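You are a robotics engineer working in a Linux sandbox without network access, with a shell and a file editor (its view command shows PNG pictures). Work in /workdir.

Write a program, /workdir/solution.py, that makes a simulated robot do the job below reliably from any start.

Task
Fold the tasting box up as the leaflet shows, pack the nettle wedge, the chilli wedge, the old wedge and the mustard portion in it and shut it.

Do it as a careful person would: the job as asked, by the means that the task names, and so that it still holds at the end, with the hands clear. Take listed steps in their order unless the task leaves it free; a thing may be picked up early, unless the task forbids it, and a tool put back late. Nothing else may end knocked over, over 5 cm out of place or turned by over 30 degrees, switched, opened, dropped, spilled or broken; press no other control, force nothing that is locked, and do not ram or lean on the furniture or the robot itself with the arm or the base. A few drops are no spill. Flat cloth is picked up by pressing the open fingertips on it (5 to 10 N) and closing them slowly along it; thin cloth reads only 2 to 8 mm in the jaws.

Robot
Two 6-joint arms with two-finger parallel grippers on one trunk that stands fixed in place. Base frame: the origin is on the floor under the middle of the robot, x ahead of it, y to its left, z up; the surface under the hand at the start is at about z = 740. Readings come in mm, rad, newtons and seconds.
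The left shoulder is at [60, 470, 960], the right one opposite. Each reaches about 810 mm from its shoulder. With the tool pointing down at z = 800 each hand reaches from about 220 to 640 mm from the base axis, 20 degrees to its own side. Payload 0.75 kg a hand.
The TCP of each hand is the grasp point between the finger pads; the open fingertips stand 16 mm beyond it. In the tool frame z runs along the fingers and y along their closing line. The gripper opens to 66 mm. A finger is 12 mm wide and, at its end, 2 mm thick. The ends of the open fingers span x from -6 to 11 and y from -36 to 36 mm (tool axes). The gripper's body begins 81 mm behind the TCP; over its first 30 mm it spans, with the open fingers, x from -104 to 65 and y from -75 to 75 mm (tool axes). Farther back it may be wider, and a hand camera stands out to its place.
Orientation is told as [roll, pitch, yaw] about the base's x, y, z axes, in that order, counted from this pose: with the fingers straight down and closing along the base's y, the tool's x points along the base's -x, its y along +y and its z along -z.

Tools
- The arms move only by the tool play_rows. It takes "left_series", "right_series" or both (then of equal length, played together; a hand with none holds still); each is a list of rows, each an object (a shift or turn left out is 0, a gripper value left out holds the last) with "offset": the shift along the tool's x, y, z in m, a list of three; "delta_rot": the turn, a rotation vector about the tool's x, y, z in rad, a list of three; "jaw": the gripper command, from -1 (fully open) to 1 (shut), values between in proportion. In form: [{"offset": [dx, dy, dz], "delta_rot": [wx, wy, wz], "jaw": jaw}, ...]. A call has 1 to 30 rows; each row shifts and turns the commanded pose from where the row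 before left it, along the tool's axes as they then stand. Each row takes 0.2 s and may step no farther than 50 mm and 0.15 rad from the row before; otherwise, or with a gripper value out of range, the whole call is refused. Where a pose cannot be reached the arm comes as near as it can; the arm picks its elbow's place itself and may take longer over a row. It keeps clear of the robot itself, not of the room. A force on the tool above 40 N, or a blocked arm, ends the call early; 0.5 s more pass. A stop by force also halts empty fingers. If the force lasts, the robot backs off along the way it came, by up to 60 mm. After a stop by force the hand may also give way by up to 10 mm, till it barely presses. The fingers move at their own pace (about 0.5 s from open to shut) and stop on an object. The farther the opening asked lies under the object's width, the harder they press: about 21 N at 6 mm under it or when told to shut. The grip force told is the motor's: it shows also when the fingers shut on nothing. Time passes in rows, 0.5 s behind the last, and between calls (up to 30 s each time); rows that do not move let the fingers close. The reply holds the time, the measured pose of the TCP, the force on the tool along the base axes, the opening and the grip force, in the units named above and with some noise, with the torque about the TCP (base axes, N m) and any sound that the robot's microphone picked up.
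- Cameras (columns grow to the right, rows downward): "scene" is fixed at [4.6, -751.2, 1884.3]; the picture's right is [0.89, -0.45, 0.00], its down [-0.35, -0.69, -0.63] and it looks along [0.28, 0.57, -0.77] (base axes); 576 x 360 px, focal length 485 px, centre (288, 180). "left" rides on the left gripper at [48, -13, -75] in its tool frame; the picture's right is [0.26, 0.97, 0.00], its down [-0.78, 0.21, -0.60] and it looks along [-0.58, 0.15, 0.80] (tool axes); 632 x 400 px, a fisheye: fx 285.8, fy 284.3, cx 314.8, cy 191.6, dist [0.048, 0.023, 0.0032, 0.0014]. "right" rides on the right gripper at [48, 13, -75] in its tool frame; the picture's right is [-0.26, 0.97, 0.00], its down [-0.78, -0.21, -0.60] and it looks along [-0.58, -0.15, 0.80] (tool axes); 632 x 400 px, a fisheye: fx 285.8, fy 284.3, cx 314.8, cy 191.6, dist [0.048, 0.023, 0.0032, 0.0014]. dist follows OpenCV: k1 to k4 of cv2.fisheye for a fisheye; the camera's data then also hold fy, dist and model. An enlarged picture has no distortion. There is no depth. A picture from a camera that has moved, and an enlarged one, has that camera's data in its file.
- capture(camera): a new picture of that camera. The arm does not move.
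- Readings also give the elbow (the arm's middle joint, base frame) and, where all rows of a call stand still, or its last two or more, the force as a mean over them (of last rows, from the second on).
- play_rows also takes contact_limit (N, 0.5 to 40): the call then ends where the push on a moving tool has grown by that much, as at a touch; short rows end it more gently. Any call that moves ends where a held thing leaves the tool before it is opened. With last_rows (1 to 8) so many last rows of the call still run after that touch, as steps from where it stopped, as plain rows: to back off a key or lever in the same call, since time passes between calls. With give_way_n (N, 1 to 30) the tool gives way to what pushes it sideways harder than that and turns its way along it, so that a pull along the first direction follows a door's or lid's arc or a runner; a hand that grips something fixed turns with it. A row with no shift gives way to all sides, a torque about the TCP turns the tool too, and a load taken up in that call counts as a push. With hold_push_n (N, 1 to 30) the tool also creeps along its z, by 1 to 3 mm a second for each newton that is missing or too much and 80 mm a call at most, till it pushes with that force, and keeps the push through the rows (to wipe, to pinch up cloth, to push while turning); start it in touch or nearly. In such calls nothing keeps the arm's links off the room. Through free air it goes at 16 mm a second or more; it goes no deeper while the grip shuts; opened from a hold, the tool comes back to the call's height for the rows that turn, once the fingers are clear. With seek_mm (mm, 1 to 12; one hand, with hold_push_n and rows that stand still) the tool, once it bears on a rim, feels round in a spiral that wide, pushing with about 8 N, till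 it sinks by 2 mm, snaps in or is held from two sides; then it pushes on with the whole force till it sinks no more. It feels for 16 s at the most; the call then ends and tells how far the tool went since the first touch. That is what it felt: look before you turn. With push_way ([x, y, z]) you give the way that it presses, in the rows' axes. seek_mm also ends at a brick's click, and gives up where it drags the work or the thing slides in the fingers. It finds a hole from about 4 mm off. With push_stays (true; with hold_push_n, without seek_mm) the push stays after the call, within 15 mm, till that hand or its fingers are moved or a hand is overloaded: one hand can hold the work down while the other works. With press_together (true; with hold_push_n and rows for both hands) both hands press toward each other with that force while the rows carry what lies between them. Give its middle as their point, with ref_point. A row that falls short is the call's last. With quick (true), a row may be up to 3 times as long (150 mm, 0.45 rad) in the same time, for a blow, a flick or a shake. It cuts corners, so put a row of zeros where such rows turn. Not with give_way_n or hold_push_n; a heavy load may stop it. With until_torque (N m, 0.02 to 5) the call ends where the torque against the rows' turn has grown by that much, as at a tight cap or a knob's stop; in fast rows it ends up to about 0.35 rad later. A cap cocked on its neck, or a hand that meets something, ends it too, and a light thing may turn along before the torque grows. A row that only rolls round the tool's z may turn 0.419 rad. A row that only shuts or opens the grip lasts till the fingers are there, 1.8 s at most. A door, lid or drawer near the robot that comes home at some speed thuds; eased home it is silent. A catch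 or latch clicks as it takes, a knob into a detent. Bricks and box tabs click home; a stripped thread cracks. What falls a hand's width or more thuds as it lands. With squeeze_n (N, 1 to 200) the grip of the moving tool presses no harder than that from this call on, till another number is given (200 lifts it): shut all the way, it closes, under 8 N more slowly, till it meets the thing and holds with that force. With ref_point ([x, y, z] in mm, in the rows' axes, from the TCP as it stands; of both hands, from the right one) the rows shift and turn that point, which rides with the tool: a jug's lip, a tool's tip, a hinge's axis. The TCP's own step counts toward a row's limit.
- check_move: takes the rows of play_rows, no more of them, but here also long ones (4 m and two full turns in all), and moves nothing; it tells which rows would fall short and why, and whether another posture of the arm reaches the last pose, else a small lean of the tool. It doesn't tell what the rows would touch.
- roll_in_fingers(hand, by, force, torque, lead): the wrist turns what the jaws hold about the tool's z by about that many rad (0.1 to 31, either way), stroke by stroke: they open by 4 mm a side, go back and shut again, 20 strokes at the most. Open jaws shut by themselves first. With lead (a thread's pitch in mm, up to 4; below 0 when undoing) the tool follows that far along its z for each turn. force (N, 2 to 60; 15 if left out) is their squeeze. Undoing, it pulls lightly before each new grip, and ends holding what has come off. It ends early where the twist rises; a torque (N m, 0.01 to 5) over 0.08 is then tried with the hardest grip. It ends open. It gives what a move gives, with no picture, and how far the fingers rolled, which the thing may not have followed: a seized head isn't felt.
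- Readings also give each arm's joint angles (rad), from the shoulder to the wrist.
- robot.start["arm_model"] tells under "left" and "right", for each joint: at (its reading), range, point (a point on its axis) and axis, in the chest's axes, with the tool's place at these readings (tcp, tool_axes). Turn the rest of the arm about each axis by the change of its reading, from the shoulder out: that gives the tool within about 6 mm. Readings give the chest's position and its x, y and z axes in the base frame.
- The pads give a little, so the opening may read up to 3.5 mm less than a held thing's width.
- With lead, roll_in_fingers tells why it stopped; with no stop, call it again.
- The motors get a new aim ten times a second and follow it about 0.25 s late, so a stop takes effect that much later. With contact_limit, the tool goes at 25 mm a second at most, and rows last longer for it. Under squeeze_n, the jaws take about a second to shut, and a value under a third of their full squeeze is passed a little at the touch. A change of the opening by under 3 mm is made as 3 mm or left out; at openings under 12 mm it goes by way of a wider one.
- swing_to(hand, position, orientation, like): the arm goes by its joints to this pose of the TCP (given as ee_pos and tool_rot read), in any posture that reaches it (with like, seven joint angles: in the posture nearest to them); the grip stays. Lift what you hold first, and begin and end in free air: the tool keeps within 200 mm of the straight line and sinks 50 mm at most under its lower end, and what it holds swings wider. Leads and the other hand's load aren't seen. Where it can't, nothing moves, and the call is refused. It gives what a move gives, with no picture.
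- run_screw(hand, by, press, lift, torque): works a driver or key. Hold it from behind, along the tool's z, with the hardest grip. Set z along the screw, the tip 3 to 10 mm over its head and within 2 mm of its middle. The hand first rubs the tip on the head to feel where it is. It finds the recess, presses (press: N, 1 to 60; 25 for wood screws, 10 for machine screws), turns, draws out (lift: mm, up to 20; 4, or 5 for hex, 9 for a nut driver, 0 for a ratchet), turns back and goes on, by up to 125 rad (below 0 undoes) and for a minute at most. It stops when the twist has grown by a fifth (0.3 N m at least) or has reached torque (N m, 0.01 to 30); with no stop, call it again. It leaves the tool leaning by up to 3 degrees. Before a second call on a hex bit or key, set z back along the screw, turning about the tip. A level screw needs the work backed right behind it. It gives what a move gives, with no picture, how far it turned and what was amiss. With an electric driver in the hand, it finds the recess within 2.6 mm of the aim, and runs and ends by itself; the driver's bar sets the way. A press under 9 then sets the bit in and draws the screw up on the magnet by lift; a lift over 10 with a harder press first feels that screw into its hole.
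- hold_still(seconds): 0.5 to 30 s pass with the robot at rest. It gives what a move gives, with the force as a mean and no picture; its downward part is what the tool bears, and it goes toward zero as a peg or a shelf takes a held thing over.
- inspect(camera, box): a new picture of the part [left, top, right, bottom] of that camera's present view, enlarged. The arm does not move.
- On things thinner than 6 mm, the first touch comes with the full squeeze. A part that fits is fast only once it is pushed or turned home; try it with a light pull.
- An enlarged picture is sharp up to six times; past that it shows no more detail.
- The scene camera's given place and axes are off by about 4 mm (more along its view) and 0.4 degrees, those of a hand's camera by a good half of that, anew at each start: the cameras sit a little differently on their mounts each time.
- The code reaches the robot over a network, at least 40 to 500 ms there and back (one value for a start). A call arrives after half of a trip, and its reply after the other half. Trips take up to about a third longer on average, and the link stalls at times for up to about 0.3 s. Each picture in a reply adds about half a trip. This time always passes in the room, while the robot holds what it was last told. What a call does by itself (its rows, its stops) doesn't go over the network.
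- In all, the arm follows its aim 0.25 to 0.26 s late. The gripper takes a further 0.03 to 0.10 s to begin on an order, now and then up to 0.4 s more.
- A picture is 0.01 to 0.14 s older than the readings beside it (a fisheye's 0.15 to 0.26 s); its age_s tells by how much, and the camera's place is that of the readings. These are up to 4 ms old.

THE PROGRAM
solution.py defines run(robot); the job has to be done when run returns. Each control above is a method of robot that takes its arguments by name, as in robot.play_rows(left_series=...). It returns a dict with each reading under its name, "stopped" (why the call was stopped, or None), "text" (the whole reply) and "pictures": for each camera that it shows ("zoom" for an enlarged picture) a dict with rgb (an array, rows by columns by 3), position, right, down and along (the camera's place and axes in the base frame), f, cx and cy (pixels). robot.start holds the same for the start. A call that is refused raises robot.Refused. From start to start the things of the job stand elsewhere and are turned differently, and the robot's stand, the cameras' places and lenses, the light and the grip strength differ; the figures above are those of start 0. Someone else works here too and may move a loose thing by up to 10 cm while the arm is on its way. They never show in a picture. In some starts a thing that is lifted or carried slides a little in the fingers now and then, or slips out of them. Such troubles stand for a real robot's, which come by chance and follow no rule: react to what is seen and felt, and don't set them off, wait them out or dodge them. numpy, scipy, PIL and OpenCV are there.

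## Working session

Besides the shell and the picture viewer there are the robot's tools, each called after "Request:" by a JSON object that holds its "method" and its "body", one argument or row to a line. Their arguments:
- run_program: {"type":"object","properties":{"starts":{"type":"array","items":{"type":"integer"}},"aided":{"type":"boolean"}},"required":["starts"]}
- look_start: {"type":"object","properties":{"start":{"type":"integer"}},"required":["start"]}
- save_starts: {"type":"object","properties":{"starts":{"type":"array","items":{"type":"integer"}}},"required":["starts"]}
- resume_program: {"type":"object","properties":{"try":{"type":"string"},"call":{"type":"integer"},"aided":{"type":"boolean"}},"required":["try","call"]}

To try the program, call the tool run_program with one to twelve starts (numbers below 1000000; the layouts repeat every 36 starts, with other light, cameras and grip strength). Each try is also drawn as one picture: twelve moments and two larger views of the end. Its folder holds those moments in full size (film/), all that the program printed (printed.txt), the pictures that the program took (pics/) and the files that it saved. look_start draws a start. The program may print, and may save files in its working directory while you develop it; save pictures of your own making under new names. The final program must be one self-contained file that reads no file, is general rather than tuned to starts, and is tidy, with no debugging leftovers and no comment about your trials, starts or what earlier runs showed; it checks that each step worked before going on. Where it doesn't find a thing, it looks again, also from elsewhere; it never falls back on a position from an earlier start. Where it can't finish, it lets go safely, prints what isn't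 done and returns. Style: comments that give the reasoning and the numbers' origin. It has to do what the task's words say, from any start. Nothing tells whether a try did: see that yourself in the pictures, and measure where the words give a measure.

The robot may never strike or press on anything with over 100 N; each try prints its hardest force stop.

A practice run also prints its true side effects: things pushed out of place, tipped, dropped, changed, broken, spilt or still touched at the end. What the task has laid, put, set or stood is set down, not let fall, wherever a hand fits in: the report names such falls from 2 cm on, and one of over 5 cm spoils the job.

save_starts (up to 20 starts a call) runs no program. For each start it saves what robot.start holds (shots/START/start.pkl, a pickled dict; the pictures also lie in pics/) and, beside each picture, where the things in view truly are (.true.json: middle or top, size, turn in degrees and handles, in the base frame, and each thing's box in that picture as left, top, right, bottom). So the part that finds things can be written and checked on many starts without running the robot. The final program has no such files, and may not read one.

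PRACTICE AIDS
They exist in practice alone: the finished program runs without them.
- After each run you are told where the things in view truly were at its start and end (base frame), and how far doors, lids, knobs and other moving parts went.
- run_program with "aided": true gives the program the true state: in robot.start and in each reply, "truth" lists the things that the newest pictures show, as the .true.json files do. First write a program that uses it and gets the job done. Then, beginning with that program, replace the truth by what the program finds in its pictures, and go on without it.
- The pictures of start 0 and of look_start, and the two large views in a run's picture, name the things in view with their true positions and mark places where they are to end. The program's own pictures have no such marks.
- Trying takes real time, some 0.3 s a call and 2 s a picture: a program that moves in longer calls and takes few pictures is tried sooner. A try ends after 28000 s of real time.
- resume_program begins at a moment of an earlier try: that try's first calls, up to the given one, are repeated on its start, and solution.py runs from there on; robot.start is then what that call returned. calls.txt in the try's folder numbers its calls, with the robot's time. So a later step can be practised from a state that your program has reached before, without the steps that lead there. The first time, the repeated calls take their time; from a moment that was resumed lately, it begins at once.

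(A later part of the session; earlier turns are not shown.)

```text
truly, at the start (base frame, mm): tasting box middle [357.0, 64.0, 741.0], turned -169.0 degrees; nettle wedge middle [540.0, 306.0, 752.0], turned -150.0 degrees; tasting box inside top [357.0, 63.0, 743.0], turned -169.0 degrees; chilli wedge middle [485.0, 514.0, 752.0], turned 5.0 degrees; old wedge middle [548.0, -404.0, 752.0], turned -163.0 degrees; mustard portion middle [634.0, -253.0, 752.0], turned -159.0 degrees; tasting box back wall middle [381.0, -56.0, 741.0], turned to -0.0 degrees (shut 90.0, open 0.0); tasting box right back ear middle [265.0, -79.0, 741.0], turned to 0.0 degrees (shut 90.0, open 0.0); tasting box lid middle [404.0, -172.0, 741.0], turned to 0.0 degrees (shut 90.0, open 0.0); tasting box right lid wing middle [298.0, -197.0, 741.0], turned to 0.0 degrees (shut 90.0, open 0.0); tasting box wall top middle [327.0, 215.0, 741.0], turned to -0.0 degrees (shut 90.0, open 0.0); tasting box front wall middle [333.0, 185.0, 741.0], turned to -0.0 degrees (shut 90.0, open 0.0); tasting box inner wall middle [322.0, 244.0, 741.0], turned to -0.0 degrees (shut 90.0, open 0.0); tasting box left front ear middle [449.0, 208.0, 741.0], turned to -0.0 degrees (shut 90.0, open 0.0); tasting box right side middle [241.0, 42.0, 741.0], turned to 0.0 degrees (shut 90.0, open 0.0); tasting box left back ear middle [496.0, -33.0, 741.0], turned to 0.0 degrees (shut 90.0, open 0.0)
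truly, at the end (base frame, mm): tasting box middle [399.0, 148.0, 741.0], turned 177.0 degrees; nettle wedge middle [436.0, 180.0, 755.0], turned 39.0 degrees; tasting box inside top [399.0, 147.0, 743.0], turned 177.0 degrees; chilli wedge middle [364.0, 185.0, 755.0], turned 132.0 degrees; old wedge middle [434.0, 111.0, 755.0], turned -49.0 degrees; mustard portion middle [353.0, 106.0, 755.0], turned -163.0 degrees; tasting box wall top middle [404.0, 242.0, 795.0], turned to 89.3 degrees (shut 90.0, open 0.0); tasting box front wall middle [404.0, 245.0, 768.0], turned to 89.5 degrees (shut 90.0, open 0.0); tasting box inner wall middle [404.0, 238.0, 768.0], turned to 89.9 degrees (shut 90.0, open 0.0); tasting box lid flap middle [380.0, -206.0, 742.0], turned to 0.1 degrees (shut 90.0, open 0.0); tasting box right side middle [307.0, 153.0, 768.0], turned to 89.2 degrees (shut 90.0, open 0.0); tasting box left side middle [491.0, 144.0, 768.0], turned to 89.8 degrees (shut 90.0, open 0.0); tasting box right lid wing middle [278.0, -90.0, 742.0], turned to 0.1 degrees (shut 90.0, open 0.0); tasting box lid middle [386.0, -92.0, 741.0], turned to 0.0 degrees (shut 90.0, open 0.0); tasting box right back ear middle [332.0, 59.0, 768.0], turned to 90.1 degrees (shut 90.0, open 0.0); ring weight middle [515.0, -682.0, 750.0], turned -90.0 degrees
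truly, parts that move: tasting box back wall turns from 90 (shut) to 0 (open) degrees: -0 at the start, -0.3 to 0.1 on the way, -0 at the end; tasting box right back ear turns from 90 (shut) to 0 (open) degrees: 0 at the start, -44 to 154.5 on the way, 90.1 at the end; tasting box lid turns from 90 (shut) to 0 (open) degrees: 0 at the start, -0.1 to 0.2 on the way, 0 at the end; tasting box right lid wing turns from 90 (shut) to 0 (open) degrees: 0 at the start, 0 to 0.1 on the way, 0.1 at the end; tasting box wall top turns from 90 (shut) to 0 (open) degrees: -0 at the start, -0.5 to 97.7 on the way, 89.3 at the end; tasting box front wall turns from 90 (shut) to 0 (open) degrees: -0 at the start, -0 to 90.5 on the way, 89.5 at the end; tasting box inner wall turns from 90 (shut) to 0 (open) degrees: -0 at the start, -0.5 to 109.7 on the way, 89.9 at the end; tasting box left front ear turns from 90 (shut) to 0 (open) degrees: -0 at the start, -56.5 to 156.5 on the way, 89.6 at the end
Not done: fold the wings and the flap in, shut the lid (the far wing would not stay up).

start 96: the program ran to its end; ended at 1941 s after 1048 calls; force stops 1, the hardest at 40 N; side effects: none; picture: runs/102_start96/film.png
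truly, at the start (base frame, mm): tasting box middle [418.0, 20.0, 741.0], turned 164.0 degrees; nettle wedge middle [375.0, 329.0, 752.0], turned -11.0 degrees; tasting box inside top [417.0, 18.0, 743.0], turned 164.0 degrees; chilli wedge middle [559.0, 446.0, 752.0], turned -155.0 degrees; old wedge middle [553.0, -306.0, 752.0], turned 161.0 degrees; mustard portion middle [423.0, -427.0, 752.0], turned 114.0 degrees; tasting box right front ear middle [337.0, 170.0, 741.0], turned to -0.0 degrees (shut 90.0, open 0.0); tasting box front wall middle [451.0, 139.0, 741.0], turned to -0.0 degrees (shut 90.0, open 0.0); tasting box wall top middle [459.0, 167.0, 741.0], turned to -0.0 degrees (shut 90.0, open 0.0); tasting box inner wall middle [467.0, 196.0, 741.0], turned to -0.0 degrees (shut 90.0, open 0.0); tasting box right side middle [304.0, 52.0, 741.0], turned to 0.0 degrees (shut 90.0, open 0.0); tasting box back wall middle [384.0, -99.0, 741.0], turned to -0.0 degrees (shut 90.0, open 0.0); tasting box right back ear middle [271.0, -66.0, 741.0], turned to 0.0 degrees (shut 90.0, open 0.0); tasting box lid middle [352.0, -212.0, 741.0], turned to 0.0 degrees (shut 90.0, open 0.0); tasting box left front ear middle [565.0, 106.0, 741.0], turned to -0.0 degrees (shut 90.0, open 0.0); tasting box right lid wing middle [247.0, -186.0, 741.0], turned to 0.0 degrees (shut 90.0, open 0.0)
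truly, at the end (base frame, mm): tasting box middle [389.0, 5.0, 741.0], turned -179.0 degrees; tasting box inside top [389.0, 3.0, 743.0], turned -179.0 degrees; old wedge middle [423.0, -29.0, 755.0], turned -44.0 degrees; mustard portion middle [345.0, -39.0, 755.0], turned 116.0 degrees; tasting box wall top middle [387.0, 98.0, 795.0], turned to 88.4 degrees (shut 90.0, open 0.0); tasting box front wall middle [387.0, 102.0, 768.0], turned to 89.5 degrees (shut 90.0, open 0.0); tasting box inner wall middle [387.0, 95.0, 769.0], turned to 90.9 degrees (shut 90.0, open 0.0); tasting box lid flap middle [387.0, 90.0, 766.0], turned to 85.5 degrees (shut 90.0, open 0.0); tasting box right back ear middle [328.0, -89.0, 768.0], turned to 89.9 degrees (shut 90.0, open 0.0); tasting box back wall middle [390.0, -93.0, 768.0], turned to 87.8 degrees (shut 90.0, open 0.0); tasting box lid middle [389.0, -2.0, 791.0], turned to 94.3 degrees (shut 90.0, open 0.0); tasting box right side middle [297.0, 3.0, 768.0], turned to 89.6 degrees (shut 90.0, open 0.0); tasting box right lid wing middle [303.0, -1.0, 770.0], turned to 92.9 degrees (shut 90.0, open 0.0)
truly, parts that move: tasting box right front ear turns from 90 (shut) to 0 (open) degrees: -0 at the start, -50.5 to 152.5 on the way, 89.6 at the end; tasting box front wall turns from 90 (shut) to 0 (open) degrees: -0 at the start, -0 to 90.5 on the way, 89.5 at the end; tasting box wall top turns from 90 (shut) to 0 (open) degrees: -0 at the start, -0 to 97.9 on the way, 88.4 at the end; tasting box inner wall turns from 90 (shut) to 0 (open) degrees: -0 at the start, -1.4 to 99.8 on the way, 90.9 at the end; tasting box right side turns from 90 (shut) to 0 (open) degrees: 0 at the start, 0 to 152.3 on the way, 89.6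 at the end; tasting box back wall turns from 90 (shut) to 0 (open) degrees: -0 at the start, -0.5 to 90.6 on the way, 87.8 at the end; tasting box right back ear turns from 90 (shut) to 0 (open) degrees: 0 at the start, -50.4 to 154.9 on the way, 89.9 at the end; tasting box lid turns from 90 (shut) to 0 (open) degrees: 0 at the start, -1.3 to 94.3 on the way, 94.3 at the end
The box is folded, packed and shut.

start 97: the program ran to its end; ended at 1982 s after 1002 calls; force stops 0; side effects: none; picture: runs/102_start97/film.png
truly, at the start (base frame, mm): tasting box middle [408.0, 78.0, 741.0], turned 151.0 degrees; nettle wedge middle [624.0, 346.0, 752.0], turned -57.0 degrees; tasting box inside top [408.0, 76.0, 743.0], turned 151.0 degrees; chilli wedge middle [331.0, 430.0, 752.0], turned 141.0 degrees; old wedge middle [455.0, -441.0, 752.0], turned 132.0 degrees; mustard portion middle [441.0, -308.0, 752.0], turned 134.0 degrees; tasting box right front ear middle [364.0, 242.0, 741.0], turned to -0.0 degrees (shut 90.0, open 0.0); tasting box right side middle [305.0, 134.0, 741.0], turned to 0.0 degrees (shut 90.0, open 0.0); tasting box front wall middle [468.0, 186.0, 741.0], turned to -0.0 degrees (shut 90.0, open 0.0); tasting box wall top middle [482.0, 212.0, 741.0], turned to -0.0 degrees (shut 90.0, open 0.0); tasting box inner wall middle [496.0, 238.0, 741.0], turned to -0.0 degrees (shut 90.0, open 0.0); tasting box lid middle [293.0, -134.0, 741.0], turned to -0.0 degrees (shut 90.0, open 0.0); tasting box back wall middle [349.0, -30.0, 741.0], turned to -0.0 degrees (shut 90.0, open 0.0); tasting box left lid wing middle [386.0, -189.0, 741.0], turned to 0.0 degrees (shut 90.0, open 0.0); tasting box right back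 ear middle [246.0, 27.0, 741.0], turned to 0.0 degrees (shut 90.0, open 0.0); tasting box left back ear middle [453.0, -86.0, 741.0], turned to 0.0 degrees (shut 90.0, open 0.0)
truly, at the end (base frame, mm): tasting box middle [393.0, 10.0, 741.0], turned -178.0 degrees; tasting box inside top [393.0, 8.0, 743.0], turned -178.0 degrees; tasting box wall top middle [390.0, 104.0, 795.0], turned to 86.5 degrees (shut 90.0, open 0.0); tasting box front wall middle [390.0, 107.0, 768.0], turned to 89.5 degrees (shut 90.0, open 0.0); tasting box inner wall middle [390.0, 100.0, 769.0], turned to 92.7 degrees (shut 90.0, open 0.0); tasting box lid flap middle [390.0, 95.0, 767.0], turned to 86.0 degrees (shut 90.0, open 0.0); tasting box right back ear middle [333.0, -84.0, 768.0], turned to 90.9 degrees (shut 90.0, open 0.0); tasting box back wall middle [395.0, -87.0, 768.0], turned to 87.9 degrees (shut 90.0, open 0.0); tasting box left back ear middle [458.0, -81.0, 768.0], turned to 91.0 degrees (shut 90.0, open 0.0); tasting box lid middle [393.0, 3.0, 792.0], turned to 93.8 degrees (shut 90.0, open 0.0); tasting box right side middle [301.0, 8.0, 768.0], turned to 89.7 degrees (shut 90.0, open 0.0); tasting box right lid wing middle [307.0, 4.0, 771.0], turned to 92.3 degrees (shut 90.0, open 0.0)
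truly, parts that move: tasting box right front ear turns from 90 (shut) to 0 (open) degrees: -0 at the start, -42.7 to 152.9 on the way, 89.6 at the end; tasting box right side turns from 90 (shut) to 0 (open) degrees: 0 at the start, 0 to 150.3 on the way, 89.7 at the end; tasting box front wall turns from 90 (shut) to 0 (open) degrees: -0 at the start, -0 to 90.3 on the way, 89.5 at the end; tasting box wall top turns from 90 (shut) to 0 (open) degrees: -0 at the start, -0 to 97.4 on the way, 86.5 at the end; tasting box inner wall turns from 90 (shut) to 0 (open) degrees: -0 at the start, -1.9 to 109.8 on the way, 92.7 at the end; tasting box lid turns from 90 (shut) to 0 (open) degrees: -0 at the start, -1.1 to 93.9 on the way, 93.8 at the end; tasting box back wall turns from 90 (shut) to 0 (open) degrees: -0 at the start, -0.3 to 90.5 on the way, 87.9 at the end; tasting box left lid wing turns from 90 (shut) to 0 (open) degrees: 0 at the start, 0 to 158.1 on the way, 91 at the end
The box is folded, packed and shut.

start 98: the program ran to its end; ended at 1790 s after 888 calls; force stops 0; side effects: none; picture: runs/102_start98/film.png
truly, at the start (base frame, mm): tasting box middle [459.0, 93.0, 741.0], turned 179.0 degrees; nettle wedge middle [409.0, 360.0, 752.0], turned 163.0 degrees; tasting box inside top [459.0, 92.0, 743.0], turned 179.0 degrees; chilli wedge middle [619.0, 441.0, 752.0], turned -132.0 degrees; old wedge middle [666.0, -356.0, 752.0], turned -15.0 degrees; mustard portion middle [378.0, -384.0, 752.0], turned -161.0 degrees; tasting box right lid wing middle [347.0, -150.0, 741.0], turned to 0.0 degrees (shut 90.0, open 0.0); tasting box lid middle [455.0, -148.0, 741.0], turned to 0.0 degrees (shut 90.0, open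 0.0); tasting box right front ear middle [343.0, 218.0, 741.0], turned to -0.0 degrees (shut 90.0, open 0.0); tasting box right back ear middle [339.0, -27.0, 741.0], turned to 0.0 degrees (shut 90.0, open 0.0); tasting box right side middle [341.0, 95.0, 741.0], turned to 0.0 degrees (shut 90.0, open 0.0); tasting box back wall middle [457.0, -30.0, 741.0], turned to -0.0 degrees (shut 90.0, open 0.0); tasting box front wall middle [461.0, 217.0, 741.0], turned to -0.0 degrees (shut 90.0, open 0.0); tasting box wall top middle [462.0, 247.0, 741.0], turned to -0.0 degrees (shut 90.0, open 0.0); tasting box lid flap middle [454.0, -261.0, 741.0], turned to 0.0 degrees (shut 90.0, open 0.0); tasting box inner wall middle [462.0, 276.0, 741.0], turned to -0.0 degrees (shut 90.0, open 0.0)
truly, at the end (base frame, mm): tasting box middle [389.0, 6.0, 741.0], turned -179.0 degrees; tasting box inside top [389.0, 5.0, 743.0], turned -179.0 degrees; mustard portion middle [346.0, -38.0, 755.0], turned -159.0 degrees; tasting box wall top middle [388.0, 100.0, 795.0], turned to 88.3 degrees (shut 90.0, open 0.0); tasting box front wall middle [388.0, 103.0, 768.0], turned to 89.5 degrees (shut 90.0, open 0.0); tasting box right back ear middle [327.0, -87.0, 768.0], turned to 91.4 degrees (shut 90.0, open 0.0); tasting box back wall middle [390.0, -91.0, 768.0], turned to 88.0 degrees (shut 90.0, open 0.0); tasting box inner wall middle [388.0, 96.0, 769.0], turned to 91.0 degrees (shut 90.0, open 0.0); tasting box lid flap middle [388.0, 92.0, 772.0], turned to 87.7 degrees (shut 90.0, open 0.0); tasting box left back ear middle [452.0, -85.0, 768.0], turned to 93.1 degrees (shut 90.0, open 0.0); tasting box lid middle [389.0, 0.0, 794.0], turned to 92.1 degrees (shut 90.0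, open 0.0); tasting box right lid wing middle [303.0, 2.0, 773.0], turned to 92.5 degrees (shut 90.0, open 0.0)
truly, parts that move: tasting box right lid wing turns from 90 (shut) to 0 (open) degrees: 0 at the start, 0 to 155.1 on the way, 92.5 at the end; tasting box lid turns from 90 (shut) to 0 (open) degrees: 0 at the start, -1.4 to 92.3 on the way, 92.1 at the end; tasting box right front ear turns from 90 (shut) to 0 (open) degrees: -0 at the start, -46.1 to 150.3 on the way, 89.6 at the end; tasting box right back ear turns from 90 (shut) to 0 (open) degrees: 0 at the start, -46 to 155.5 on the way, 91.4 at the end; tasting box right side turns from 90 (shut) to 0 (open) degrees: 0 at the start, 0 to 151.2 on the way, 89.6 at the end; tasting box back wall turns from 90 (shut) to 0 (open) degrees: -0 at the start, -0.3 to 90.6 on the way, 88 at the end; tasting box front wall turns from 90 (shut) to 0 (open) degrees: -0 at the start, -0 to 90.5 on the way, 89.5 at the end; tasting box wall top turns from 90 (shut) to 0 (open) degrees: -0 at the start, -0 to 98.2 on the way, 88.3 at the end
The box is folded, packed and shut.

start 99: the program ran to its end; ended at 2043 s after 992 calls; force stops 0; side effects: none; picture: runs/102_start99/film.png
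truly, at the start (base frame, mm): tasting box middle [442.0, 58.0, 741.0], turned -172.0 degrees; nettle wedge middle [473.0, 410.0, 752.0], turned 52.0 degrees; tasting box inside top [443.0, 57.0, 743.0], turned -172.0 degrees; chilli wedge middle [343.0, 433.0, 752.0], turned -23.0 degrees; old wedge middle [393.0, -406.0, 752.0], turned -77.0 degrees; mustard portion middle [315.0, -362.0, 752.0], turned 91.0 degrees; tasting box front wall middle [425.0, 180.0, 741.0], turned to -0.0 degrees (shut 90.0, open 0.0); tasting box wall top middle [421.0, 210.0, 741.0], turned to -0.0 degrees (shut 90.0, open 0.0); tasting box right front ear middle [308.0, 163.0, 741.0], turned to -0.0 degrees (shut 90.0, open 0.0); tasting box inner wall middle [417.0, 239.0, 741.0], turned to -0.0 degrees (shut 90.0, open 0.0); tasting box right side middle [325.0, 42.0, 741.0], turned to 0.0 degrees (shut 90.0, open 0.0); tasting box left front ear middle [542.0, 196.0, 741.0], turned to -0.0 degrees (shut 90.0, open 0.0); tasting box left side middle [559.0, 75.0, 741.0], turned to 0.0 degrees (shut 90.0, open 0.0); tasting box right back ear middle [343.0, -80.0, 741.0], turned to 0.0 degrees (shut 90.0, open 0.0); tasting box back wall middle [460.0, -64.0, 741.0], turned to -0.0 degrees (shut 90.0, open 0.0); tasting box right lid wing middle [370.0, -199.0, 741.0], turned to 0.0 degrees (shut 90.0, open 0.0)
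truly, at the end (base frame, mm): tasting box middle [392.0, 16.0, 741.0], turned -179.0 degrees; tasting box inside top [392.0, 15.0, 743.0], turned -179.0 degrees; tasting box wall top middle [391.0, 110.0, 795.0], turned to 87.7 degrees (shut 90.0, open 0.0); tasting box right front ear middle [329.0, 109.0, 768.0], turned to 89.6 degrees (shut 90.0, open 0.0); tasting box front wall middle [391.0, 113.0, 768.0], turned to 89.5 degrees (shut 90.0, open 0.0); tasting box inner wall middle [391.0, 106.0, 769.0], turned to 91.5 degrees (shut 90.0, open 0.0); tasting box lid flap middle [391.0, 102.0, 771.0], turned to 87.6 degrees (shut 90.0, open 0.0); tasting box right back ear middle [331.0, -77.0, 768.0], turned to 90.5 degrees (shut 90.0, open 0.0); tasting box back wall middle [394.0, -81.0, 768.0], turned to 88.1 degrees (shut 90.0, open 0.0); tasting box left back ear middle [456.0, -74.0, 768.0], turned to 93.8 degrees (shut 90.0, open 0.0); tasting box lid middle [392.0, 10.0, 794.0], turned to 92.2 degrees (shut 90.0, open 0.0); tasting box right side middle [301.0, 15.0, 768.0], turned to 89.5 degrees (shut 90.0, open 0.0); tasting box right lid wing middle [306.0, 12.0, 773.0], turned to 92.7 degrees (shut 90.0, open 0.0)
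truly, parts that move: tasting box front wall turns from 90 (shut) to 0 (open) degrees: -0 at the start, -0 to 90.5 on the way, 89.5 at the end; tasting box wall top turns from 90 (shut) to 0 (open) degrees: -0 at the start, -0.7 to 98.2 on the way, 87.7 at the end; tasting box right front ear turns from 90 (shut) to 0 (open) degrees: -0 at the start, -47.5 to 149.2 on the way, 89.6 at the end; tasting box inner wall turns from 90 (shut) to 0 (open) degrees: -0 at the start, -0.7 to 100.9 on the way, 91.5 at the end; tasting box right side turns from 90 (shut) to 0 (open) degrees: 0 at the start, 0 to 151.6 on the way, 89.5 at the end; tasting box left front ear turns from 90 (shut) to 0 (open) degrees: -0 at the start, -53.1 to 158.1 on the way, 89.6 at the end; tasting box left side turns from 90 (shut) to 0 (open) degrees: 0 at the start, 0 to 152.7 on the way, 89.8 at the end; tasting box right back ear turns from 90 (shut) to 0 (open) degrees: 0 at the start, -47.5 to 155.1 on the way, 90.5 at the end
The box is folded, packed and shut.

start 100: the program ran to its end; ended at 1990 s after 922 calls; force stops 0; side effects: none; picture: runs/102_start100/film.png
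truly, at the start (base frame, mm): tasting box middle [442.0, 73.0, 741.0], turned 165.0 degrees; nettle wedge middle [547.0, 342.0, 752.0], turned -67.0 degrees; tasting box inside top [442.0, 71.0, 743.0], turned 165.0 degrees; chilli wedge middle [399.0, 474.0, 752.0], turned -75.0 degrees; old wedge middle [570.0, -259.0, 752.0], turned 139.0 degrees; mustard portion middle [597.0, -463.0, 752.0], turned 82.0 degrees; tasting box right front ear middle [361.0, 223.0, 741.0], turned to -0.0 degrees (shut 90.0, open 0.0); tasting box wall top middle [483.0, 221.0, 741.0], turned to -0.0 degrees (shut 90.0, open 0.0); tasting box front wall middle [475.0, 192.0, 741.0], turned to -0.0 degrees (shut 90.0, open 0.0); tasting box inner wall middle [491.0, 249.0, 741.0], turned to -0.0 degrees (shut 90.0, open 0.0); tasting box right side middle [328.0, 104.0, 741.0], turned to 0.0 degrees (shut 90.0, open 0.0); tasting box right lid wing middle [273.0, -134.0, 741.0], turned to 0.0 degrees (shut 90.0, open 0.0); tasting box right back ear middle [296.0, -14.0, 741.0], turned to 0.0 degrees (shut 90.0, open 0.0); tasting box lid middle [378.0, -160.0, 741.0], turned to 0.0 degrees (shut 90.0, open 0.0); tasting box left front ear middle [588.0, 160.0, 741.0], turned to -0.0 degrees (shut 90.0, open 0.0); tasting box back wall middle [409.0, -46.0, 741.0], turned to -0.0 degrees (shut 90.0, open 0.0)
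truly, at the end (base frame, mm): tasting box middle [397.0, 5.0, 741.0], turned -179.0 degrees; tasting box inside top [397.0, 3.0, 743.0], turned -179.0 degrees; old wedge middle [432.0, -31.0, 755.0], turned -43.0 degrees; tasting box wall top middle [395.0, 98.0, 795.0], turned to 88.4 degrees (shut 90.0, open 0.0); tasting box front wall middle [395.0, 102.0, 768.0], turned to 89.5 degrees (shut 90.0, open 0.0); tasting box inner wall middle [395.0, 94.0, 769.0], turned to 90.8 degrees (shut 90.0, open 0.0); tasting box lid flap middle [395.0, 90.0, 770.0], turned to 86.8 degrees (shut 90.0, open 0.0); tasting box right back ear middle [337.0, -90.0, 768.0], turned to 89.5 degrees (shut 90.0, open 0.0); tasting box back wall middle [399.0, -93.0, 768.0], turned to 87.7 degrees (shut 90.0, open 0.0); tasting box left back ear middle [462.0, -87.0, 768.0], turned to 89.5 degrees (shut 90.0, open 0.0); tasting box lid middle [397.0, -2.0, 794.0], turned to 92.9 degrees (shut 90.0, open 0.0); tasting box right side middle [305.0, 3.0, 768.0], turned to 89.5 degrees (shut 90.0, open 0.0)
truly, parts that move: tasting box right front ear turns from 90 (shut) to 0 (open) degrees: -0 at the start, -47.3 to 150.6 on the way, 89.6 at the end; tasting box wall top turns from 90 (shut) to 0 (open) degrees: -0 at the start, -0 to 97.9 on the way, 88.4 at the end; tasting box front wall turns from 90 (shut) to 0 (open) degrees: -0 at the start, -0 to 90.5 on the way, 89.5 at the end; tasting box inner wall turns from 90 (shut) to 0 (open) degrees: -0 at the start, -0 to 100.2 on the way, 90.8 at the end; tasting box right side turns from 90 (shut) to 0 (open) degrees: 0 at the start, 0 to 151.5 on the way, 89.5 at the end; tasting box right lid wing turns from 90 (shut) to 0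 (open) degrees: 0 at the start, 0 to 155.1 on the way, 91.3 at the end; tasting box right back ear turns from 90 (shut) to 0 (open) degrees: 0 at the start, -47.3 to 157.5 on the way, 89.5 at the end; tasting box lid turns from 90 (shut) to 0 (open) degrees: 0 at the start, -1.2 to 93 on the way, 92.9 at the end
The box is folded, packed and shut.
```

```bash
cd /workdir; cmp solution.py dev/old/final_102.py && echo same; ls runs | tail -13 | tr '\n' ' '; cat dev/src/60_fold*
```

```text
same
101_start84 102_start100 102_start84 102_start85 102_start91 102_start92 102_start93 102_start94 102_start95 102_start96 102_start97 102_start98 102_start99 

# ---------------------------------------------------------------------------------------------
# Folding
# ---------------------------------------------------------------------------------------------

def astride(F, lean, tilt, toward, mount):
    """The tool's axes with the jaws closing across the crease F.

    The hand leans in over the crease by `lean`, and along it by `tilt` toward the direction
    `toward`; its bulky camera mount sticks out that way if `mount` is 1, and the other way if -1.
    """
    s = np.sign(F[:3, 1] @ toward)
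    x = vec(0, -s * mount, 0)
    return (F[:3, :3] @ about_y(-rad(lean)) @ turn(vec(-s * rad(tilt), 0, 0))
            @ np.stack([x, np.cross(-UP, x), -UP], 1))


def fingertip(R, jaw=0, toward=UP):
    """The lowest corner, in the tool frame, of the pad of the finger that lies `toward`."""
    return vec(3 - 7 * np.clip(R[2, 0] * 20, -1, 1), np.sign(R[:, 1] @ toward) * jaw / 2, 16)


def finger_at(F, point, R, jaw=0, which=1):
    """The pose that puts the outer (1) or inner (-1) finger at a point of the crease frame F."""
    return tip_at(apply(F, point), R, fingertip(R, jaw, which * F[:3, 0]))


class Folder:
    """Folds the box with both hands, and keeps track of its shape."""

    def __init__(self, rig, shape):
        self.rig, self.shape = rig, shape
        self.fixed = []             # creases that are locked, and hidden inside the front wall
        self.middle = 0.0           # the place along v that the work is at
        self.holder = None

    def angle(self, name):
        return self.shape.angles.get(name, 0.0)

    def crease(self, name, at):
        """The frame of a crease whose parent panel lies flat, at a place along it."""
        C = PANELS[name].crease.copy()
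        C[int(abs(C[1, 1]) > 0.5), 3] = at
        return self.shape.frame @ C

    def own_side(self, hand):
        return V * self.rig.arms[hand].side

    def finger(self, hand, F, which=1):
        """Where a finger is, in the frame F."""
        arm = self.rig.arms[hand]
        T = inverse(F) @ arm.tool()
        return apply(T, fingertip(T[:3, :3], arm.width, U * which))

    # Looking

    def watch_pose(self, hand):
        """High over the work, the camera looking across it between the open fingers."""
        side = self.rig.arms[hand].side
        point = apply(self.shape.frame, (-20, self.middle + 135 * side, 230))
        return tip_at(point, hand_axes((0, 15 * side), -90 * side))

    def withdraw(self):
        self.rig.play({hand: self.rig.joint_track(hand, [self.watch_pose(hand)], 66) for hand in HANDS})

    def see(self, guesses=({},), **ranges):
        """Measure the box anew. `ranges` are those of the creases that may have moved far; where
        several of one chain may have, their search starts from the best of some `guesses`."""
        moved = list({child: None for name in ranges for child in with_children(name)})
        for _ in range(3):
            self.withdraw()
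            views = self.rig.look(*HANDS)
            shapes = [Shape(self.shape.place, {**self.shape.angles, **guess}) for guess in guesses]
            if len(shapes) > 1:
                shapes.sort(key=lambda shape: -sum(evidence(view, shape, moved) for view in views))
            shape = fit_shape(views, shapes[0], ranges, self.fixed)
            dev_seen(self, views, shape, ranges)
            if shape.support > 120:
                self.shape = shape
                return
            self.rig.rest()
            self.shape = self.rig.find(self.shape, 30)
        raise Trouble("the box cannot be made out")

    # Holding and pushing

    def hold(self, hand, at, jaw=40, tilt=30, press=24):
        """Press a flat panel onto the table. The pads only grip up to a tilt of about 35 degrees."""
        F = self.shape.frame @ crease((*at, 0), U)
        R = astride(F, 0, tilt, self.own_side(hand), 1)
        self.rig.travel(hand, finger_at(F, UP * 100, R), jaw=jaw)
        self.rig.go(hand, finger_at(F, UP * 14, R), step=20)
        self.rig.settle(hand)
        self.rig.go(hand, finger_at(F, UP * 4.3, R), *[(finger_at(F, UP * CARD, R), jaw, -press * UP)] * 2, step=5)
        self.holder = (hand, press)

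    def pinch_front(self):
        """Hold the tray by its locked front wall."""
        T = self.shape.frame @ tip_at((0, 93, 36), TOOL_DOWN)
        self.rig.travel("left", raised(T, 90), jaw=40)
        self.rig.go("left", T, step=20)
        self.rig.go("left", *[(T, 0, NONE)] * 4, (T, 0, -6 * UP))
        self.holder = ("left", 6)

    def release(self):
        if self.holder:
            arm = self.rig.arms[self.holder[0]]
            T, self.holder = arm.tool(arm.aim), None
            self.rig.go(arm.name, *[(T, max(arm.jaw or 0, 40), NONE)] * 3, raised(T, 100))

    def work(self, *goals, step=5, **options):
        """Move the free hand, while the holder pushes back against it so that the box stays put."""
        holder, press = self.holder
        track = self.rig.track(OTHER[holder], goals, step)
        aim = self.rig.arms[holder].aim
        return self.rig.play({OTHER[holder]: track,
                              holder: [(aim, None, -press * UP - 0.7 * push * (1, 1, 0)) for _, _, push in track]},
                             **options)

    def start_fold(self, name, at, top=30):
        """Give a panel that lies flat its first bend.

        One finger presses on the card just inside the crease, the other is squeezed against the
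        panel's cut edge, and the hand leans over, so that friction takes the edge up with it.
        """
        hand = OTHER[self.holder[0]]
        rig, arm, F, length = self.rig, self.rig.arms[hand], self.crease(name, at), PANELS[name].length
        out, wide = F[:3, 0], length + 10.5
        # The jaws are never told to shut, so that they do not snap if the edge slips off the pad.
        tight = length - 12
        toward = self.own_side(hand) if abs(out[0]) > 0.5 else U

        def outer(x, z, lean=-4):
            return finger_at(F, (x, 0, z), astride(F, lean, 0, toward, 1), wide, 1)

        above = outer(length - 15, 80, 0)
        rig.travel(hand, above, jaw=wide)
        rig.go(hand, outer(length + 5, 25), outer(length + 5, 6), step=20)
        rig.settle(hand, 0.8)
        # The edge is only 2.8 mm high, so the outer finger feels for it along the table.
        feel = -4 * UP - 5 * out
        self.work((outer(length + 5, 1), wide, NONE), (outer(length + 4, 0), wide, -4 * UP),
                  *[(outer(length, 0), wide, feel)] * 3)
        edge = self.finger(hand, F)[0]
        dev_note(self, hand, F, 'edge')

        def inner(lean):
            return finger_at(F, (edge - wide, 0, CARD), astride(F, lean, 0, toward, 1), wide, -1)

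        self.work((outer(edge, 0, -3), wide, feel), *[(inner(-2), wide, feel - 4 * UP)] * 2)
        self.work(*[(inner(-2), tight, feel - 4 * UP)] * 6, squeeze_n=5)
        push = -24 * UP - 3 * out
        self.work((inner(-0.5), tight, -12 * UP - 4 * out), (inner(0), tight, push))
        # The edge creeps along the pad all the while, so the rest is done in one go.
        leans = [lean for lean in range(3, top + 1, 3) if arm.solve(inner(lean + 1), arm.aim) is not None]
        self.work(*[(inner(lean), tight, push) for lean in [0, 0] + leans], step=8, squeeze_n=13)
        dev_note(self, hand, F, f'top {leans[-1]}')
        self.work((inner(leans[-1] * 0.7), tight, push), (inner(leans[-1] * 0.4), tight, -12 * UP), step=8)
        dev_note(self, hand, F, f'back')
        T, wide = arm.tool(), min(arm.width + 8, 66)
        self.work(*[(T, wide, -12 * UP)] * 3, (T, wide, NONE), (pose(UP * 30) @ T, wide, NONE),
                  step=15, squeeze_n=200)
        rig.go(hand, above)

    def push_over(self, name, at, top, dwell=10):
        """Push a side or wing over to `top` degrees with the pad of the outer finger, and hold it
        there: the crease creeps for about ten seconds."""
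        hand = OTHER[self.holder[0]]
        rig, F, length, start = self.rig, self.crease(name, at), PANELS[name].length, self.angle(name)
        # The hand has to lean away from the holder: along the crease if it can, else back from it.
        along = abs(F[:3, 1] @ V) > 0.5
        R, jaw = (astride(F, -6, 42, self.own_side(hand), -1), 66) if along else (astride(F, -38, 0, U, 1), 0)
        radius = length - 11

        def pad(x, z):
            return finger_at(F, (x, 0, z), R, jaw)

        def arc(angle, r=radius, force=0):
            c, s = np.cos(rad(angle)), np.sin(rad(angle))
            return pad(r * c + CARD / 2 * s, CARD / 2 * (1 - c) + r * s), jaw, force * (F[:3, :3] @ vec(-s, 0, c))

        behind = max(length * np.cos(rad(start)) + 8, 12)
        low = pad(behind, np.interp(start, (10, 20, 70), (2, 4, 30)))
        rig.travel(hand, backed(low, 120), jaw=jaw)
        rig.go(hand, low, step=20)
        rig.settle(hand)
        # While the panel is low the finger rises with its edge, which would otherwise jam on the pad.
        way = [(8, radius - 2, 0), (20, radius - 6, 0), (40, radius - 6, 0), (60, radius - 4, 0),
               (80, radius, 1), (100, radius, 2), (120, radius, 3)]
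        rig.go(hand, *[arc(*step) for step in way if start - 15 < step[0] < top - 5], arc(top, force=4), step=5)
        dev_note(self, hand, F, 'top')
        force, since = 4.0, None
        for _ in range(40):
            x, _, z = self.finger(hand, F)
            angle = deg(np.arctan2(z - CARD / 2, x)) + 2
            if since is None and angle > top - 1.5:
                since, force = rig.time, force * 0.75
            if since is not None and rig.time - since > dwell:
                break
            force = np.clip(force + np.clip(0.4 * (top - angle), -3, 2), 0, 20)
            rig.go(hand, arc(top, force=force))
        dev_note(self, hand, F, f'held {angle:.0f} f{force:.0f}')
        rig.go(hand, *[arc(angle) for angle in (120, 100, 80, 65) if angle < top], backed(pad(25, 40), 90), step=10)

    def fold_ear(self, name, top, dwell):
        """Swing an ear of a standing side nearly back against it; it springs back to about square.

        The pad pushes low down: higher up it would tip the side in and jam the ear on the floor.
        """
        hand = OTHER[self.holder[0]]
        rig, frame, start = self.rig, self.shape.frame, self.angle(name) - 8
        s, t = np.sign(PANELS[name].crease[:2, 3])
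        jaw, radius = 50, 47

        def arc(angle, clear=0, up=0):
            c, n = np.cos(rad(angle)), np.sin(rad(angle))
            normal = vec(s * c, t * n, 0)
            lean = np.interp(angle, (0, 90, 160), (7, 0, -17))
            R = turn(rad([0, lean * s, 0])) @ hand_axes((0, 36 * t), -90 * t)
            # The pad meets the ear with a corner: it is 14 mm wide and 2 mm thick.
            off = 7 * abs(R[:, 0] @ normal) + 2 * max(-c, 0) + CARD / 2 + clear
            point = vec(s * (92.5 - radius * n), t * (93.2 + radius * c), 13 + angle / 20 + up)
            return frame @ tip_at(point + off * normal, R, TIP + (0, np.sign(R[0, 1] * s) * jaw / 2, 0))

        rig.travel(hand, arc(start, 17, 65), jaw=jaw)
        rig.go(hand, arc(start, 15), step=20)
        rig.go(hand, *[arc(angle) for angle in np.linspace(start, top, 14)], step=8)
        dev_note(self, hand, frame, 'round')
        rig.note(rig.robot.hold_still(seconds=dwell))
        dev_note(self, hand, frame, 'held')
        rig.go(hand, *[arc(angle) for angle in (140, 120, 100, 80, 65)], arc(65, 0, 70), step=20)

    def nudge(self, name):
        """Stand a side upright again; friction in its crease leaves it some 8 degrees of play."""
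        hand = OTHER[self.holder[0]]
        rig, s, t = self.rig, np.sign(PANELS[name].crease[0, 3]), self.rig.arms[hand].side
        R = hand_axes((5 * s, 30 * t), -90 * t)

        def at(clear, z):
            return self.shape.frame @ tip_at((s * (93 + clear), 45 * t, z), R, TIP + (0, np.sign(R[0, 1] * s) * 33, 0))

        rig.travel(hand, at(22, 90), jaw=66)
        rig.go(hand, at(22, 38), step=20)
        rig.go(hand, at(-3, 38), at(-3, 38), step=6)
        dev_note(self, hand, self.shape.frame, 'nudge')
        rig.go(hand, at(15, 38), at(15, 90), step=20)

    def lift_edge(self, name, length, top=42, push=10):
        """Raise a long panel by the friction of a pad on its edge; its long lever makes that light."""
        hand = OTHER[self.holder[0]]
        rig, F = self.rig, self.crease(name, 0)

        def at(angle, clear=0, force=0, down=0, up=0):
            c, s = np.cos(rad(angle)), np.sin(rad(angle))
            R = turn(F[:3, 1] * rad(np.interp(angle, (0, 22, 42), (8, -16, -22)))) @ self.shape.frame[:3, :3] @ TOOL_DOWN
            point = ((length + clear) * c + CARD / 2 * s, 0, CARD / 2 * (1 - c) + (length + clear) * s + up)
            return finger_at(F, point, R, 34), 34, -force * (F[:3, 0] * c + UP * s) - down * UP

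        rig.travel(hand, at(0, 12, up=100)[0], jaw=34)
        rig.go(hand, at(0, 10, up=10), step=20)
        rig.settle(hand, 0.8)
        self.work(at(0, 9, up=1), at(0, 7, 0, 3), at(0, 0, 2, 3), *[at(0, 0, push, 3)] * 2)
        dev_note(self, hand, F, 'edge')
        self.work(*[at(angle, 0, push) for angle in np.linspace(0, top, 9)[1:]], step=10)
        dev_note(self, hand, F, 'top')
        self.work(at(top - 10, 0, push / 2), at(top - 20, 12), at(top - 20, 14, up=60), step=12)

    def roll_front(self):
        """Stand the front wall up, roll the inner wall over the ears and press its tabs home.

        The inner finger leads the inner wall all the way; the outer one ends behind the front wall.
        True if the two walls have come together.
        """
        rig, frame, hand = self.rig, self.shape.frame, "left"
        F, clicks = self.crease("front", 0), self.rig.clicks

        def at(v, z, lean, wide, down=0):
            R = hand_axes((0, lean))
            return frame @ tip_at((0, v, z), R, TIP - (0, wide / 2, 0)), wide, -down * UP

        def behind(front, top, inner, along, *rest):
            move = folded({"front": front, "top": top, "inner": inner})["inner"]
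            return at(*apply(move, (0, 156.4 + along, -1))[1:], *rest)

        if self.angle("front") < 25:
            rig.travel(hand, at(240, 90, 40, 0)[0], jaw=0)
            rig.go(hand, at(222, 8, 40, 0), step=20)
            rig.go(hand, at(200, 5, 40, 0), *[behind(front, 8, 7, along, 38, wide) for front, along, wide in (
                (10, 45, 0), (25, 43, 12), (40, 43, 30), (55, 43, 45), (72, 43, 60), (90, 43, 62))], step=6)
            dev_note(self, hand, F, 'up')
            way = [behind(91, 20, 12, 45, 38, 62), behind(91, 40, 12, 45, 36, 65), behind(91, 60, 12, 45, 30, 65),
                   behind(91, 80, 12, 45, 18, 62)]
        else:
            # Card that has sprung back is curled already, so it is the outer finger that stands it up.
            rig.travel(hand, at(175, 140, 38, 65)[0], jaw=65)
            rig.go(hand, at(175, 76, 38, 65), step=20)
            way = [(*at(v, z, lean, wide)[:2], -5 * frame[:3, 1])
                   for v, z, lean, wide in ((49, 76, 38, 65), (49, 52, 22, 58))]
        # The wall top folds first, to its limit of 98 degrees, and only then the inner wall.
        rig.go(hand, *way, behind(91, 96, 14, 45, 10, 56), step=5)
        dev_note(self, hand, F, 'over')
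        # The tabs meet the floor at 55 degrees, and jam there under any push from above. So the
        # inner finger slides off the wall's end before that, and goes down beside it. The jaws are
        # kept weak meanwhile: squeezed end on, the walls would unfold at their top.
        for inner, along, lean, wide, down in ((25, 45, 4, 51, 3), (35, 46, 0, 45, 3), (42, 49, 0, 42, 3)):
            rig.go(hand, behind(91, 98, inner, along, lean, wide, down), step=5, squeeze_n=7)
            dev_note(self, hand, F, f'in {inner}')
        # Pinching the two walls together swings the tabs along the floor to their slots. The tips
        # have to stay 7 to 12 mm high for that: lower down, the wall's end sticks to the pad
        # instead of sliding under the tip; higher up, they lack the leverage.
        down = 0.0
        for wide in (42, 38, 34, 30, 26, 22, 18, 14, 10):
            for _ in range(7):
                rig.go(hand, at(100 - wide, 9.5, 0, wide, down), step=6, squeeze_n=7 if wide > 28 else 200)
                dev_note(self, hand, F, f'w{wide} d{down:.1f}')
                high = self.finger(hand, F)[2] - 9.5
                if abs(high) < 2.3:
                    break
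                down += np.clip(0.5 * high, -2, 2.5)
            down = np.clip(down, -1, 1)
        height = self.finger(hand, F)[2]
        # That takes up to 21 N, more than a weak grip has; an outward pull adds half its force.
        for pull in (0, 6, 12, 17):
            T = at(99 - rig.arms[hand].width, height, 0, rig.arms[hand].width)[0]
            self.work(*[(T, 0, pull * (frame[:3, 1] + 0.3 * UP))] * 3)
            dev_note(self, hand, F, f'pull {pull}')
            if rig.arms[hand].width < 11:
                break
        self.work(*[(at(88, height, 0, 10)[0], 0, NONE)] * 3)
        dev_note(self, hand, F, 'pinch')
        T, together = rig.arms[hand].tool(), rig.arms[hand].width < 12
        for force in (10, 15, 20, 25, 30):
            if rig.clicks > clicks + 1 or not together:
                break
            rig.go(hand, (T, 0, -force * UP))
        dev_note(self, hand, F, f'home {force}')
        T, wide = rig.arms[hand].tool(), 25 if together else 66
        rig.go(hand, (T, 0, NONE), *[(T, wide, NONE)] * 3, raised(T, 90))
        return together

    def press_top(self):
        """Press on the top of the front wall, which drives the tabs fully into their slots."""
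        rig, R = self.rig, self.shape.frame[:3, :3] @ hand_axes(roll=-90)
        T = tip_at(apply(self.shape.frame, (0, 91, 56)), R)
        rig.travel("left", raised(T, 50), jaw=20)
        rig.go("left", raised(T, 10), step=15)
        rig.settle("left")
        for force in (0, 8, 16, 24):
            rig.go("left", *[(T, 20, -force * UP)] * 2, step=5)
            dev_note(self, "left", self.crease("front", 0), f'top {force}')
        rig.go("left", T, raised(T, 60))

    def tuck_ear(self, s):
        """Push a back ear just past square. One that stands out by 10 degrees jams the back wall."""
        R = self.shape.frame[:3, :3] @ hand_axes((0, -25))
        outside, inside = (tip_at(apply(self.shape.frame, (45 * s, v, 30)), R) for v in (-118, -89))
        self.rig.travel("right", raised(outside, 70), jaw=0)
        self.rig.go("right", outside, step=20)
        self.rig.go("right", inside, inside, step=8)
        dev_note(self, "right", self.shape.frame, 'tuck')
        self.rig.go("right", outside, raised(outside, 70), step=20)

    def on_lid(self, back, lid):
        return self.shape.frame @ folded({"back": back, "lid": lid})["lid"]

    def raise_lid(self):
        """Carry the lid upright by its flap, and hold it there for the back wall's crease to creep."""
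        rig, flap, start = self.rig, self.angle("flap"), self.angle("back")
        point = apply(folded({"flap": flap})["flap"], (0, -332.7 - 18, CARD / 2))

        def at(back, pull=0):
            # The hand lags behind the lid's turn by as much as the flap's crease takes without a set.
            move = self.on_lid(back, min(0.5 * back, 6))
            R = hand_axes((0, flap - 90 - 0.35 * back)) @ about_y(rad(-14))
            return move @ tip_at(point, R), None, -pull * move[:3, 1]

        T = at(start)[0]
        top = max(back for back in range(50, 89, 2) if rig.arms["right"].solve(at(back + 2)[0]) is not None)
        rig.travel("right", backed(T, 70), jaw=40)
        rig.go("right", T, step=15)
        rig.go("right", *[(T, 0, NONE)] * 5, squeeze_n=12)
        # A light pull keeps the lid in line with the back wall, whose crease is the stiffer one.
        for back in np.linspace(start, top, 7)[1:]:
            rig.go("right", at(back, 2), step=15)
            dev_note(self, "right", self.crease("back", 0), 'lifted')
        rig.note(rig.robot.hold_still(seconds=8))
        rig.go("right", *[at(back) for back in np.linspace(top, top / 2, 5)[1:]], step=15)
        dev_note(self, "right", self.crease("back", 0), 'back')
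        T = rig.arms["right"].tool()
        rig.go("right", *[(T, 40, NONE)] * 3, backed(T, 60), squeeze_n=200)
        dev_note(self, "right", self.crease("back", 0), 'let go')

    def behind_lid(self, back, lid, along=58, jaw=66, clear=0, force=0):
        """The right hand's upper fingertip on the lid's outer face, so far from its crease.

        The hand leans back so far that, at 58 mm, the other open finger just touches the back wall.
        """
        move, axes = self.on_lid(back, lid), self.shape.frame[:3, :3]
        lean = deg(np.arccos(np.clip((1 - 58 * np.cos(rad(back + lid))) / 66, 0.53, 1)))
        T = tip_at(apply(move, (0, -149.5 - along, -clear - 1.5 * (jaw == 0))),
                   axes @ hand_axes((0, -lean)), TIP + V * jaw / 2)
        return T, jaw, force * move[:3, 2] + axes[:, 1] * (force > 2)

    def push_lid(self):
        """Push the lid over until its wings are inside, against the left hand as a stop.

        The back wall has to stand before the lid tips, or the wings would land behind the ears.
        """
        rig, at, back = self.rig, self.behind_lid, self.angle("back")
        stop = self.shape.frame @ tip_at((0, 99, 46), hand_axes((0, 50)))
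        rig.travel("left", backed(stop, 80), jaw=0)
        rig.go("left", backed(stop, 12), stop, step=12)
        if self.angle("lid") < 25:
            first, jaw = at(back, 0, 150, 0, clear=25)[0], 0
            way = [at(*step, 0, force=1) for step in (
                (back + 5, 3, 150), (max(50, back + 8), 6, 140), (65, 10, 115), (78, 12, 90), (90, 15, 58))]
            way += [at(90, 15, 58, wide, force=2) for wide in range(11, 67, 11)] + [at(90, 25, force=2)]
        else:
            # A lid that has been down before tips too readily, so the lower finger pushes the wall.
            first, jaw = pose((0, -85, -12)) @ at(90, 35)[0], 66
            way = [pose((0, -35, -10)) @ at(90, 35)[0]]
        rig.travel("right", pose((0, -60, 120)) @ first, pose((0, -60, 0)) @ first, jaw=jaw)
        rig.go("right", first, step=20)
        rig.go("right", *way, *[at(90, angle, force=2) for angle in (35, 45, 55, 64)], step=8)
        dev_lid(self, 'lid 64')
        rig.go("left", backed(stop, 80), step=20)

    def feel_lid(self):
        """The lid's angle, by the right hand's upper finger. The lower one, on the back wall,
        tells how far the box has slid."""
        F = self.shape.frame @ crease((0, -96.5, 0), V)
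        (v, _, z), slid = self.finger("right", F, 1), max(self.finger("right", F, -1)[0] + 2, 0)
        self.shape = Shape(self.shape.on_table((0, slid, 0)), self.shape.angles)
        return deg(np.arctan2(v - slid - CARD / 2, z - 53 - CARD / 2)) + 1.5

    def tuck_flap(self):
        """Bend the flap in with the left hand, then bring the lid down with the right one. True if
        the lid has got so far that the flap is in the box; the right hand then still holds it.

        The flap's edge passes the front wall's top with the lid at 75 degrees. It only clears it
        from 97 degrees on; at 110 it has 10 mm to spare.
        """
        rig, start, lid = self.rig, self.angle("flap"), self.feel_lid()

        def on_flap(lid, flap, clear=1.5, force=0):
            move = self.shape.frame @ folded({"back": 90, "lid": lid, "flap": flap})["flap"]
            R = self.shape.frame[:3, :3] @ hand_axes((0, 50))
            return tip_at(apply(move, (0, -332.7 - 26, -clear)), R), 0, force * move[:3, 2]

        above = on_flap(lid, start, clear=25)[0]
        rig.go("left", pose(self.shape.frame[:3, 1] * 65) @ above, above, step=20)
        rig.settle("left")
        # Short of square, a push on the flap would rather shut the lid. So the lid waits meanwhile,
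        # held up by the pad's friction.
        for flap in np.linspace(start, 110, 7):
            rig.go("left", on_flap(lid, flap, force=np.interp(flap, (start, 95), (0, 2.5))), step=6)
            dev_lid(self, f'bend {flap:.0f}')
        # The flap moves 3 mm for each degree of the lid, so the left finger goes by the angle felt.
        force, expected = 3.0, lid
        for _ in range(18):
            lid = self.feel_lid()
            dev_lid(self, f'felt {lid:.0f} f{force:.0f}')
            if lid > 78.5:
                break
            force, expected = np.clip(force + 0.8 * (expected - lid), 3, 15), lid + 3
            rig.go_both([on_flap(min(lid + 3.5, 81), 112, force=3.5)],
                        [self.behind_lid(90, lid + 4.5, force=force)], step=5)
        else:
            # The lid goes up again first, so that the flap does not spring out under its push.
            rig.go("right", self.behind_lid(90, 45), backed(self.behind_lid(90, 45)[0], 70), step=8)
        T = rig.arms["left"].tool()
        rig.go("left", backed(T, 15), backed(T, 80), step=10)
        dev_lid(self, 'left off')
        return lid > 78.5

    def press_lid(self, most):
        """Press the lid level with the walls, with `most` N at the most, and hold it while its creases
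        creep. It is the flap, springing against the front wall, that then keeps it shut."""
        rig, arm = self.rig, self.rig.arms["right"]
        if arm.tip()[2] > TABLE + 120:
            rig.travel("right", backed(self.behind_lid(90, 70)[0], 70), jaw=66)
            rig.go("right", self.behind_lid(90, 70), step=15)
        # The back wall leans back by 2 degrees afterwards, so the lid goes that far past level. The
        # flap then meets the floor; it bears 19 N before it buckles, and gets a third of this force.
        for force in range(6, most + 1, 2):
            rig.go("right", self.behind_lid(90, 91, force=force), step=5)
            dev_lid(self, f'down {force}')
            lid = self.feel_lid()
            if lid > 91.5:
                break
        # A flap that has landed on the front wall stops the lid at 87 degrees, and must not take a set.
        if lid > 89:
            rig.note(rig.robot.hold_still(seconds=10))
        dev_lid(self, f'held {lid:.1f}')
        T = arm.tool()
        rig.go("right", T, backed(T, 8), backed(T, 70), step=10)
        dev_lid(self, 'off')

    def slide(self, goal):
        """Slide the box over the table. The right hand presses on the lid while that is flat; the
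        left one presses on the front wall while that is flat, and pinches it once it is locked."""
        rig, place, pinch = self.rig, self.shape.place, bool(self.fixed)
        hands = [hand for hand, can in zip(HANDS, (pinch or self.angle("front") < 25, self.angle("back") < 10)) if can]
        press = {"left": 0 if pinch else 8, "right": 5 if pinch else 8}
        grip = {"left": 0 if pinch else 40, "right": 40}
        spots = {}

        def at(hand, place, up=0):
            return tip_at(apply(flat(*place), spots[hand] + UP * up), about_z(place[2]) @ TOOL_DOWN)

        # Where the blank lies far out, the hands press on its nearer parts, clear of the leaflet.
        for hand in hands[:]:
            for u in (20, -20, -60, -115):
                spots[hand] = (u, -250, CARD) if hand == "right" else (0, 93, 40) if pinch else (u, 130, CARD)
                ends = [at(hand, end, up) for end in (place, goal) for up in (-10, 80)]
                if all(T[0, 3] < 490 and rig.arms[hand].solve(T) is not None for T in ends):
                    break
            else:
                hands.remove(hand)
        if not hands:
            raise Trouble("neither hand reaches the box")

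        def both(goals, step):
            rig.play({hand: rig.track(hand, goals(hand), step) for hand in hands})

        rig.play({hand: rig.joint_track(hand, [at(hand, place, 80)], 40) for hand in hands})
        both(lambda hand: [at(hand, place, 12)], 20)
        both(lambda hand: [at(hand, place, 1)] + [(at(hand, place), grip[hand], -press[hand] * UP)] * 3, 5)
        shifts = {hand: (at(hand, goal) - at(hand, place))[:3, 3] for hand in hands}
        count = int(max(map(np.linalg.norm, shifts.values())) / 8) + 1
        # Card slides on this table with a friction of 0.47, half of that under the pads.
        both(lambda hand: [(at(hand, on_the_way), grip[hand], press[hand] * (0.47 * unit(shifts[hand]) - UP))
                           for on_the_way in np.linspace(place, goal, count + 1)[1:]]
             + [(at(hand, goal), grip[hand], -press[hand] * UP)] * 2, 20)
        both(lambda hand: [(at(hand, goal), 40, NONE)] * 3 + [at(hand, goal, 80)], 20)
        self.shape = Shape(goal, self.shape.angles)
```

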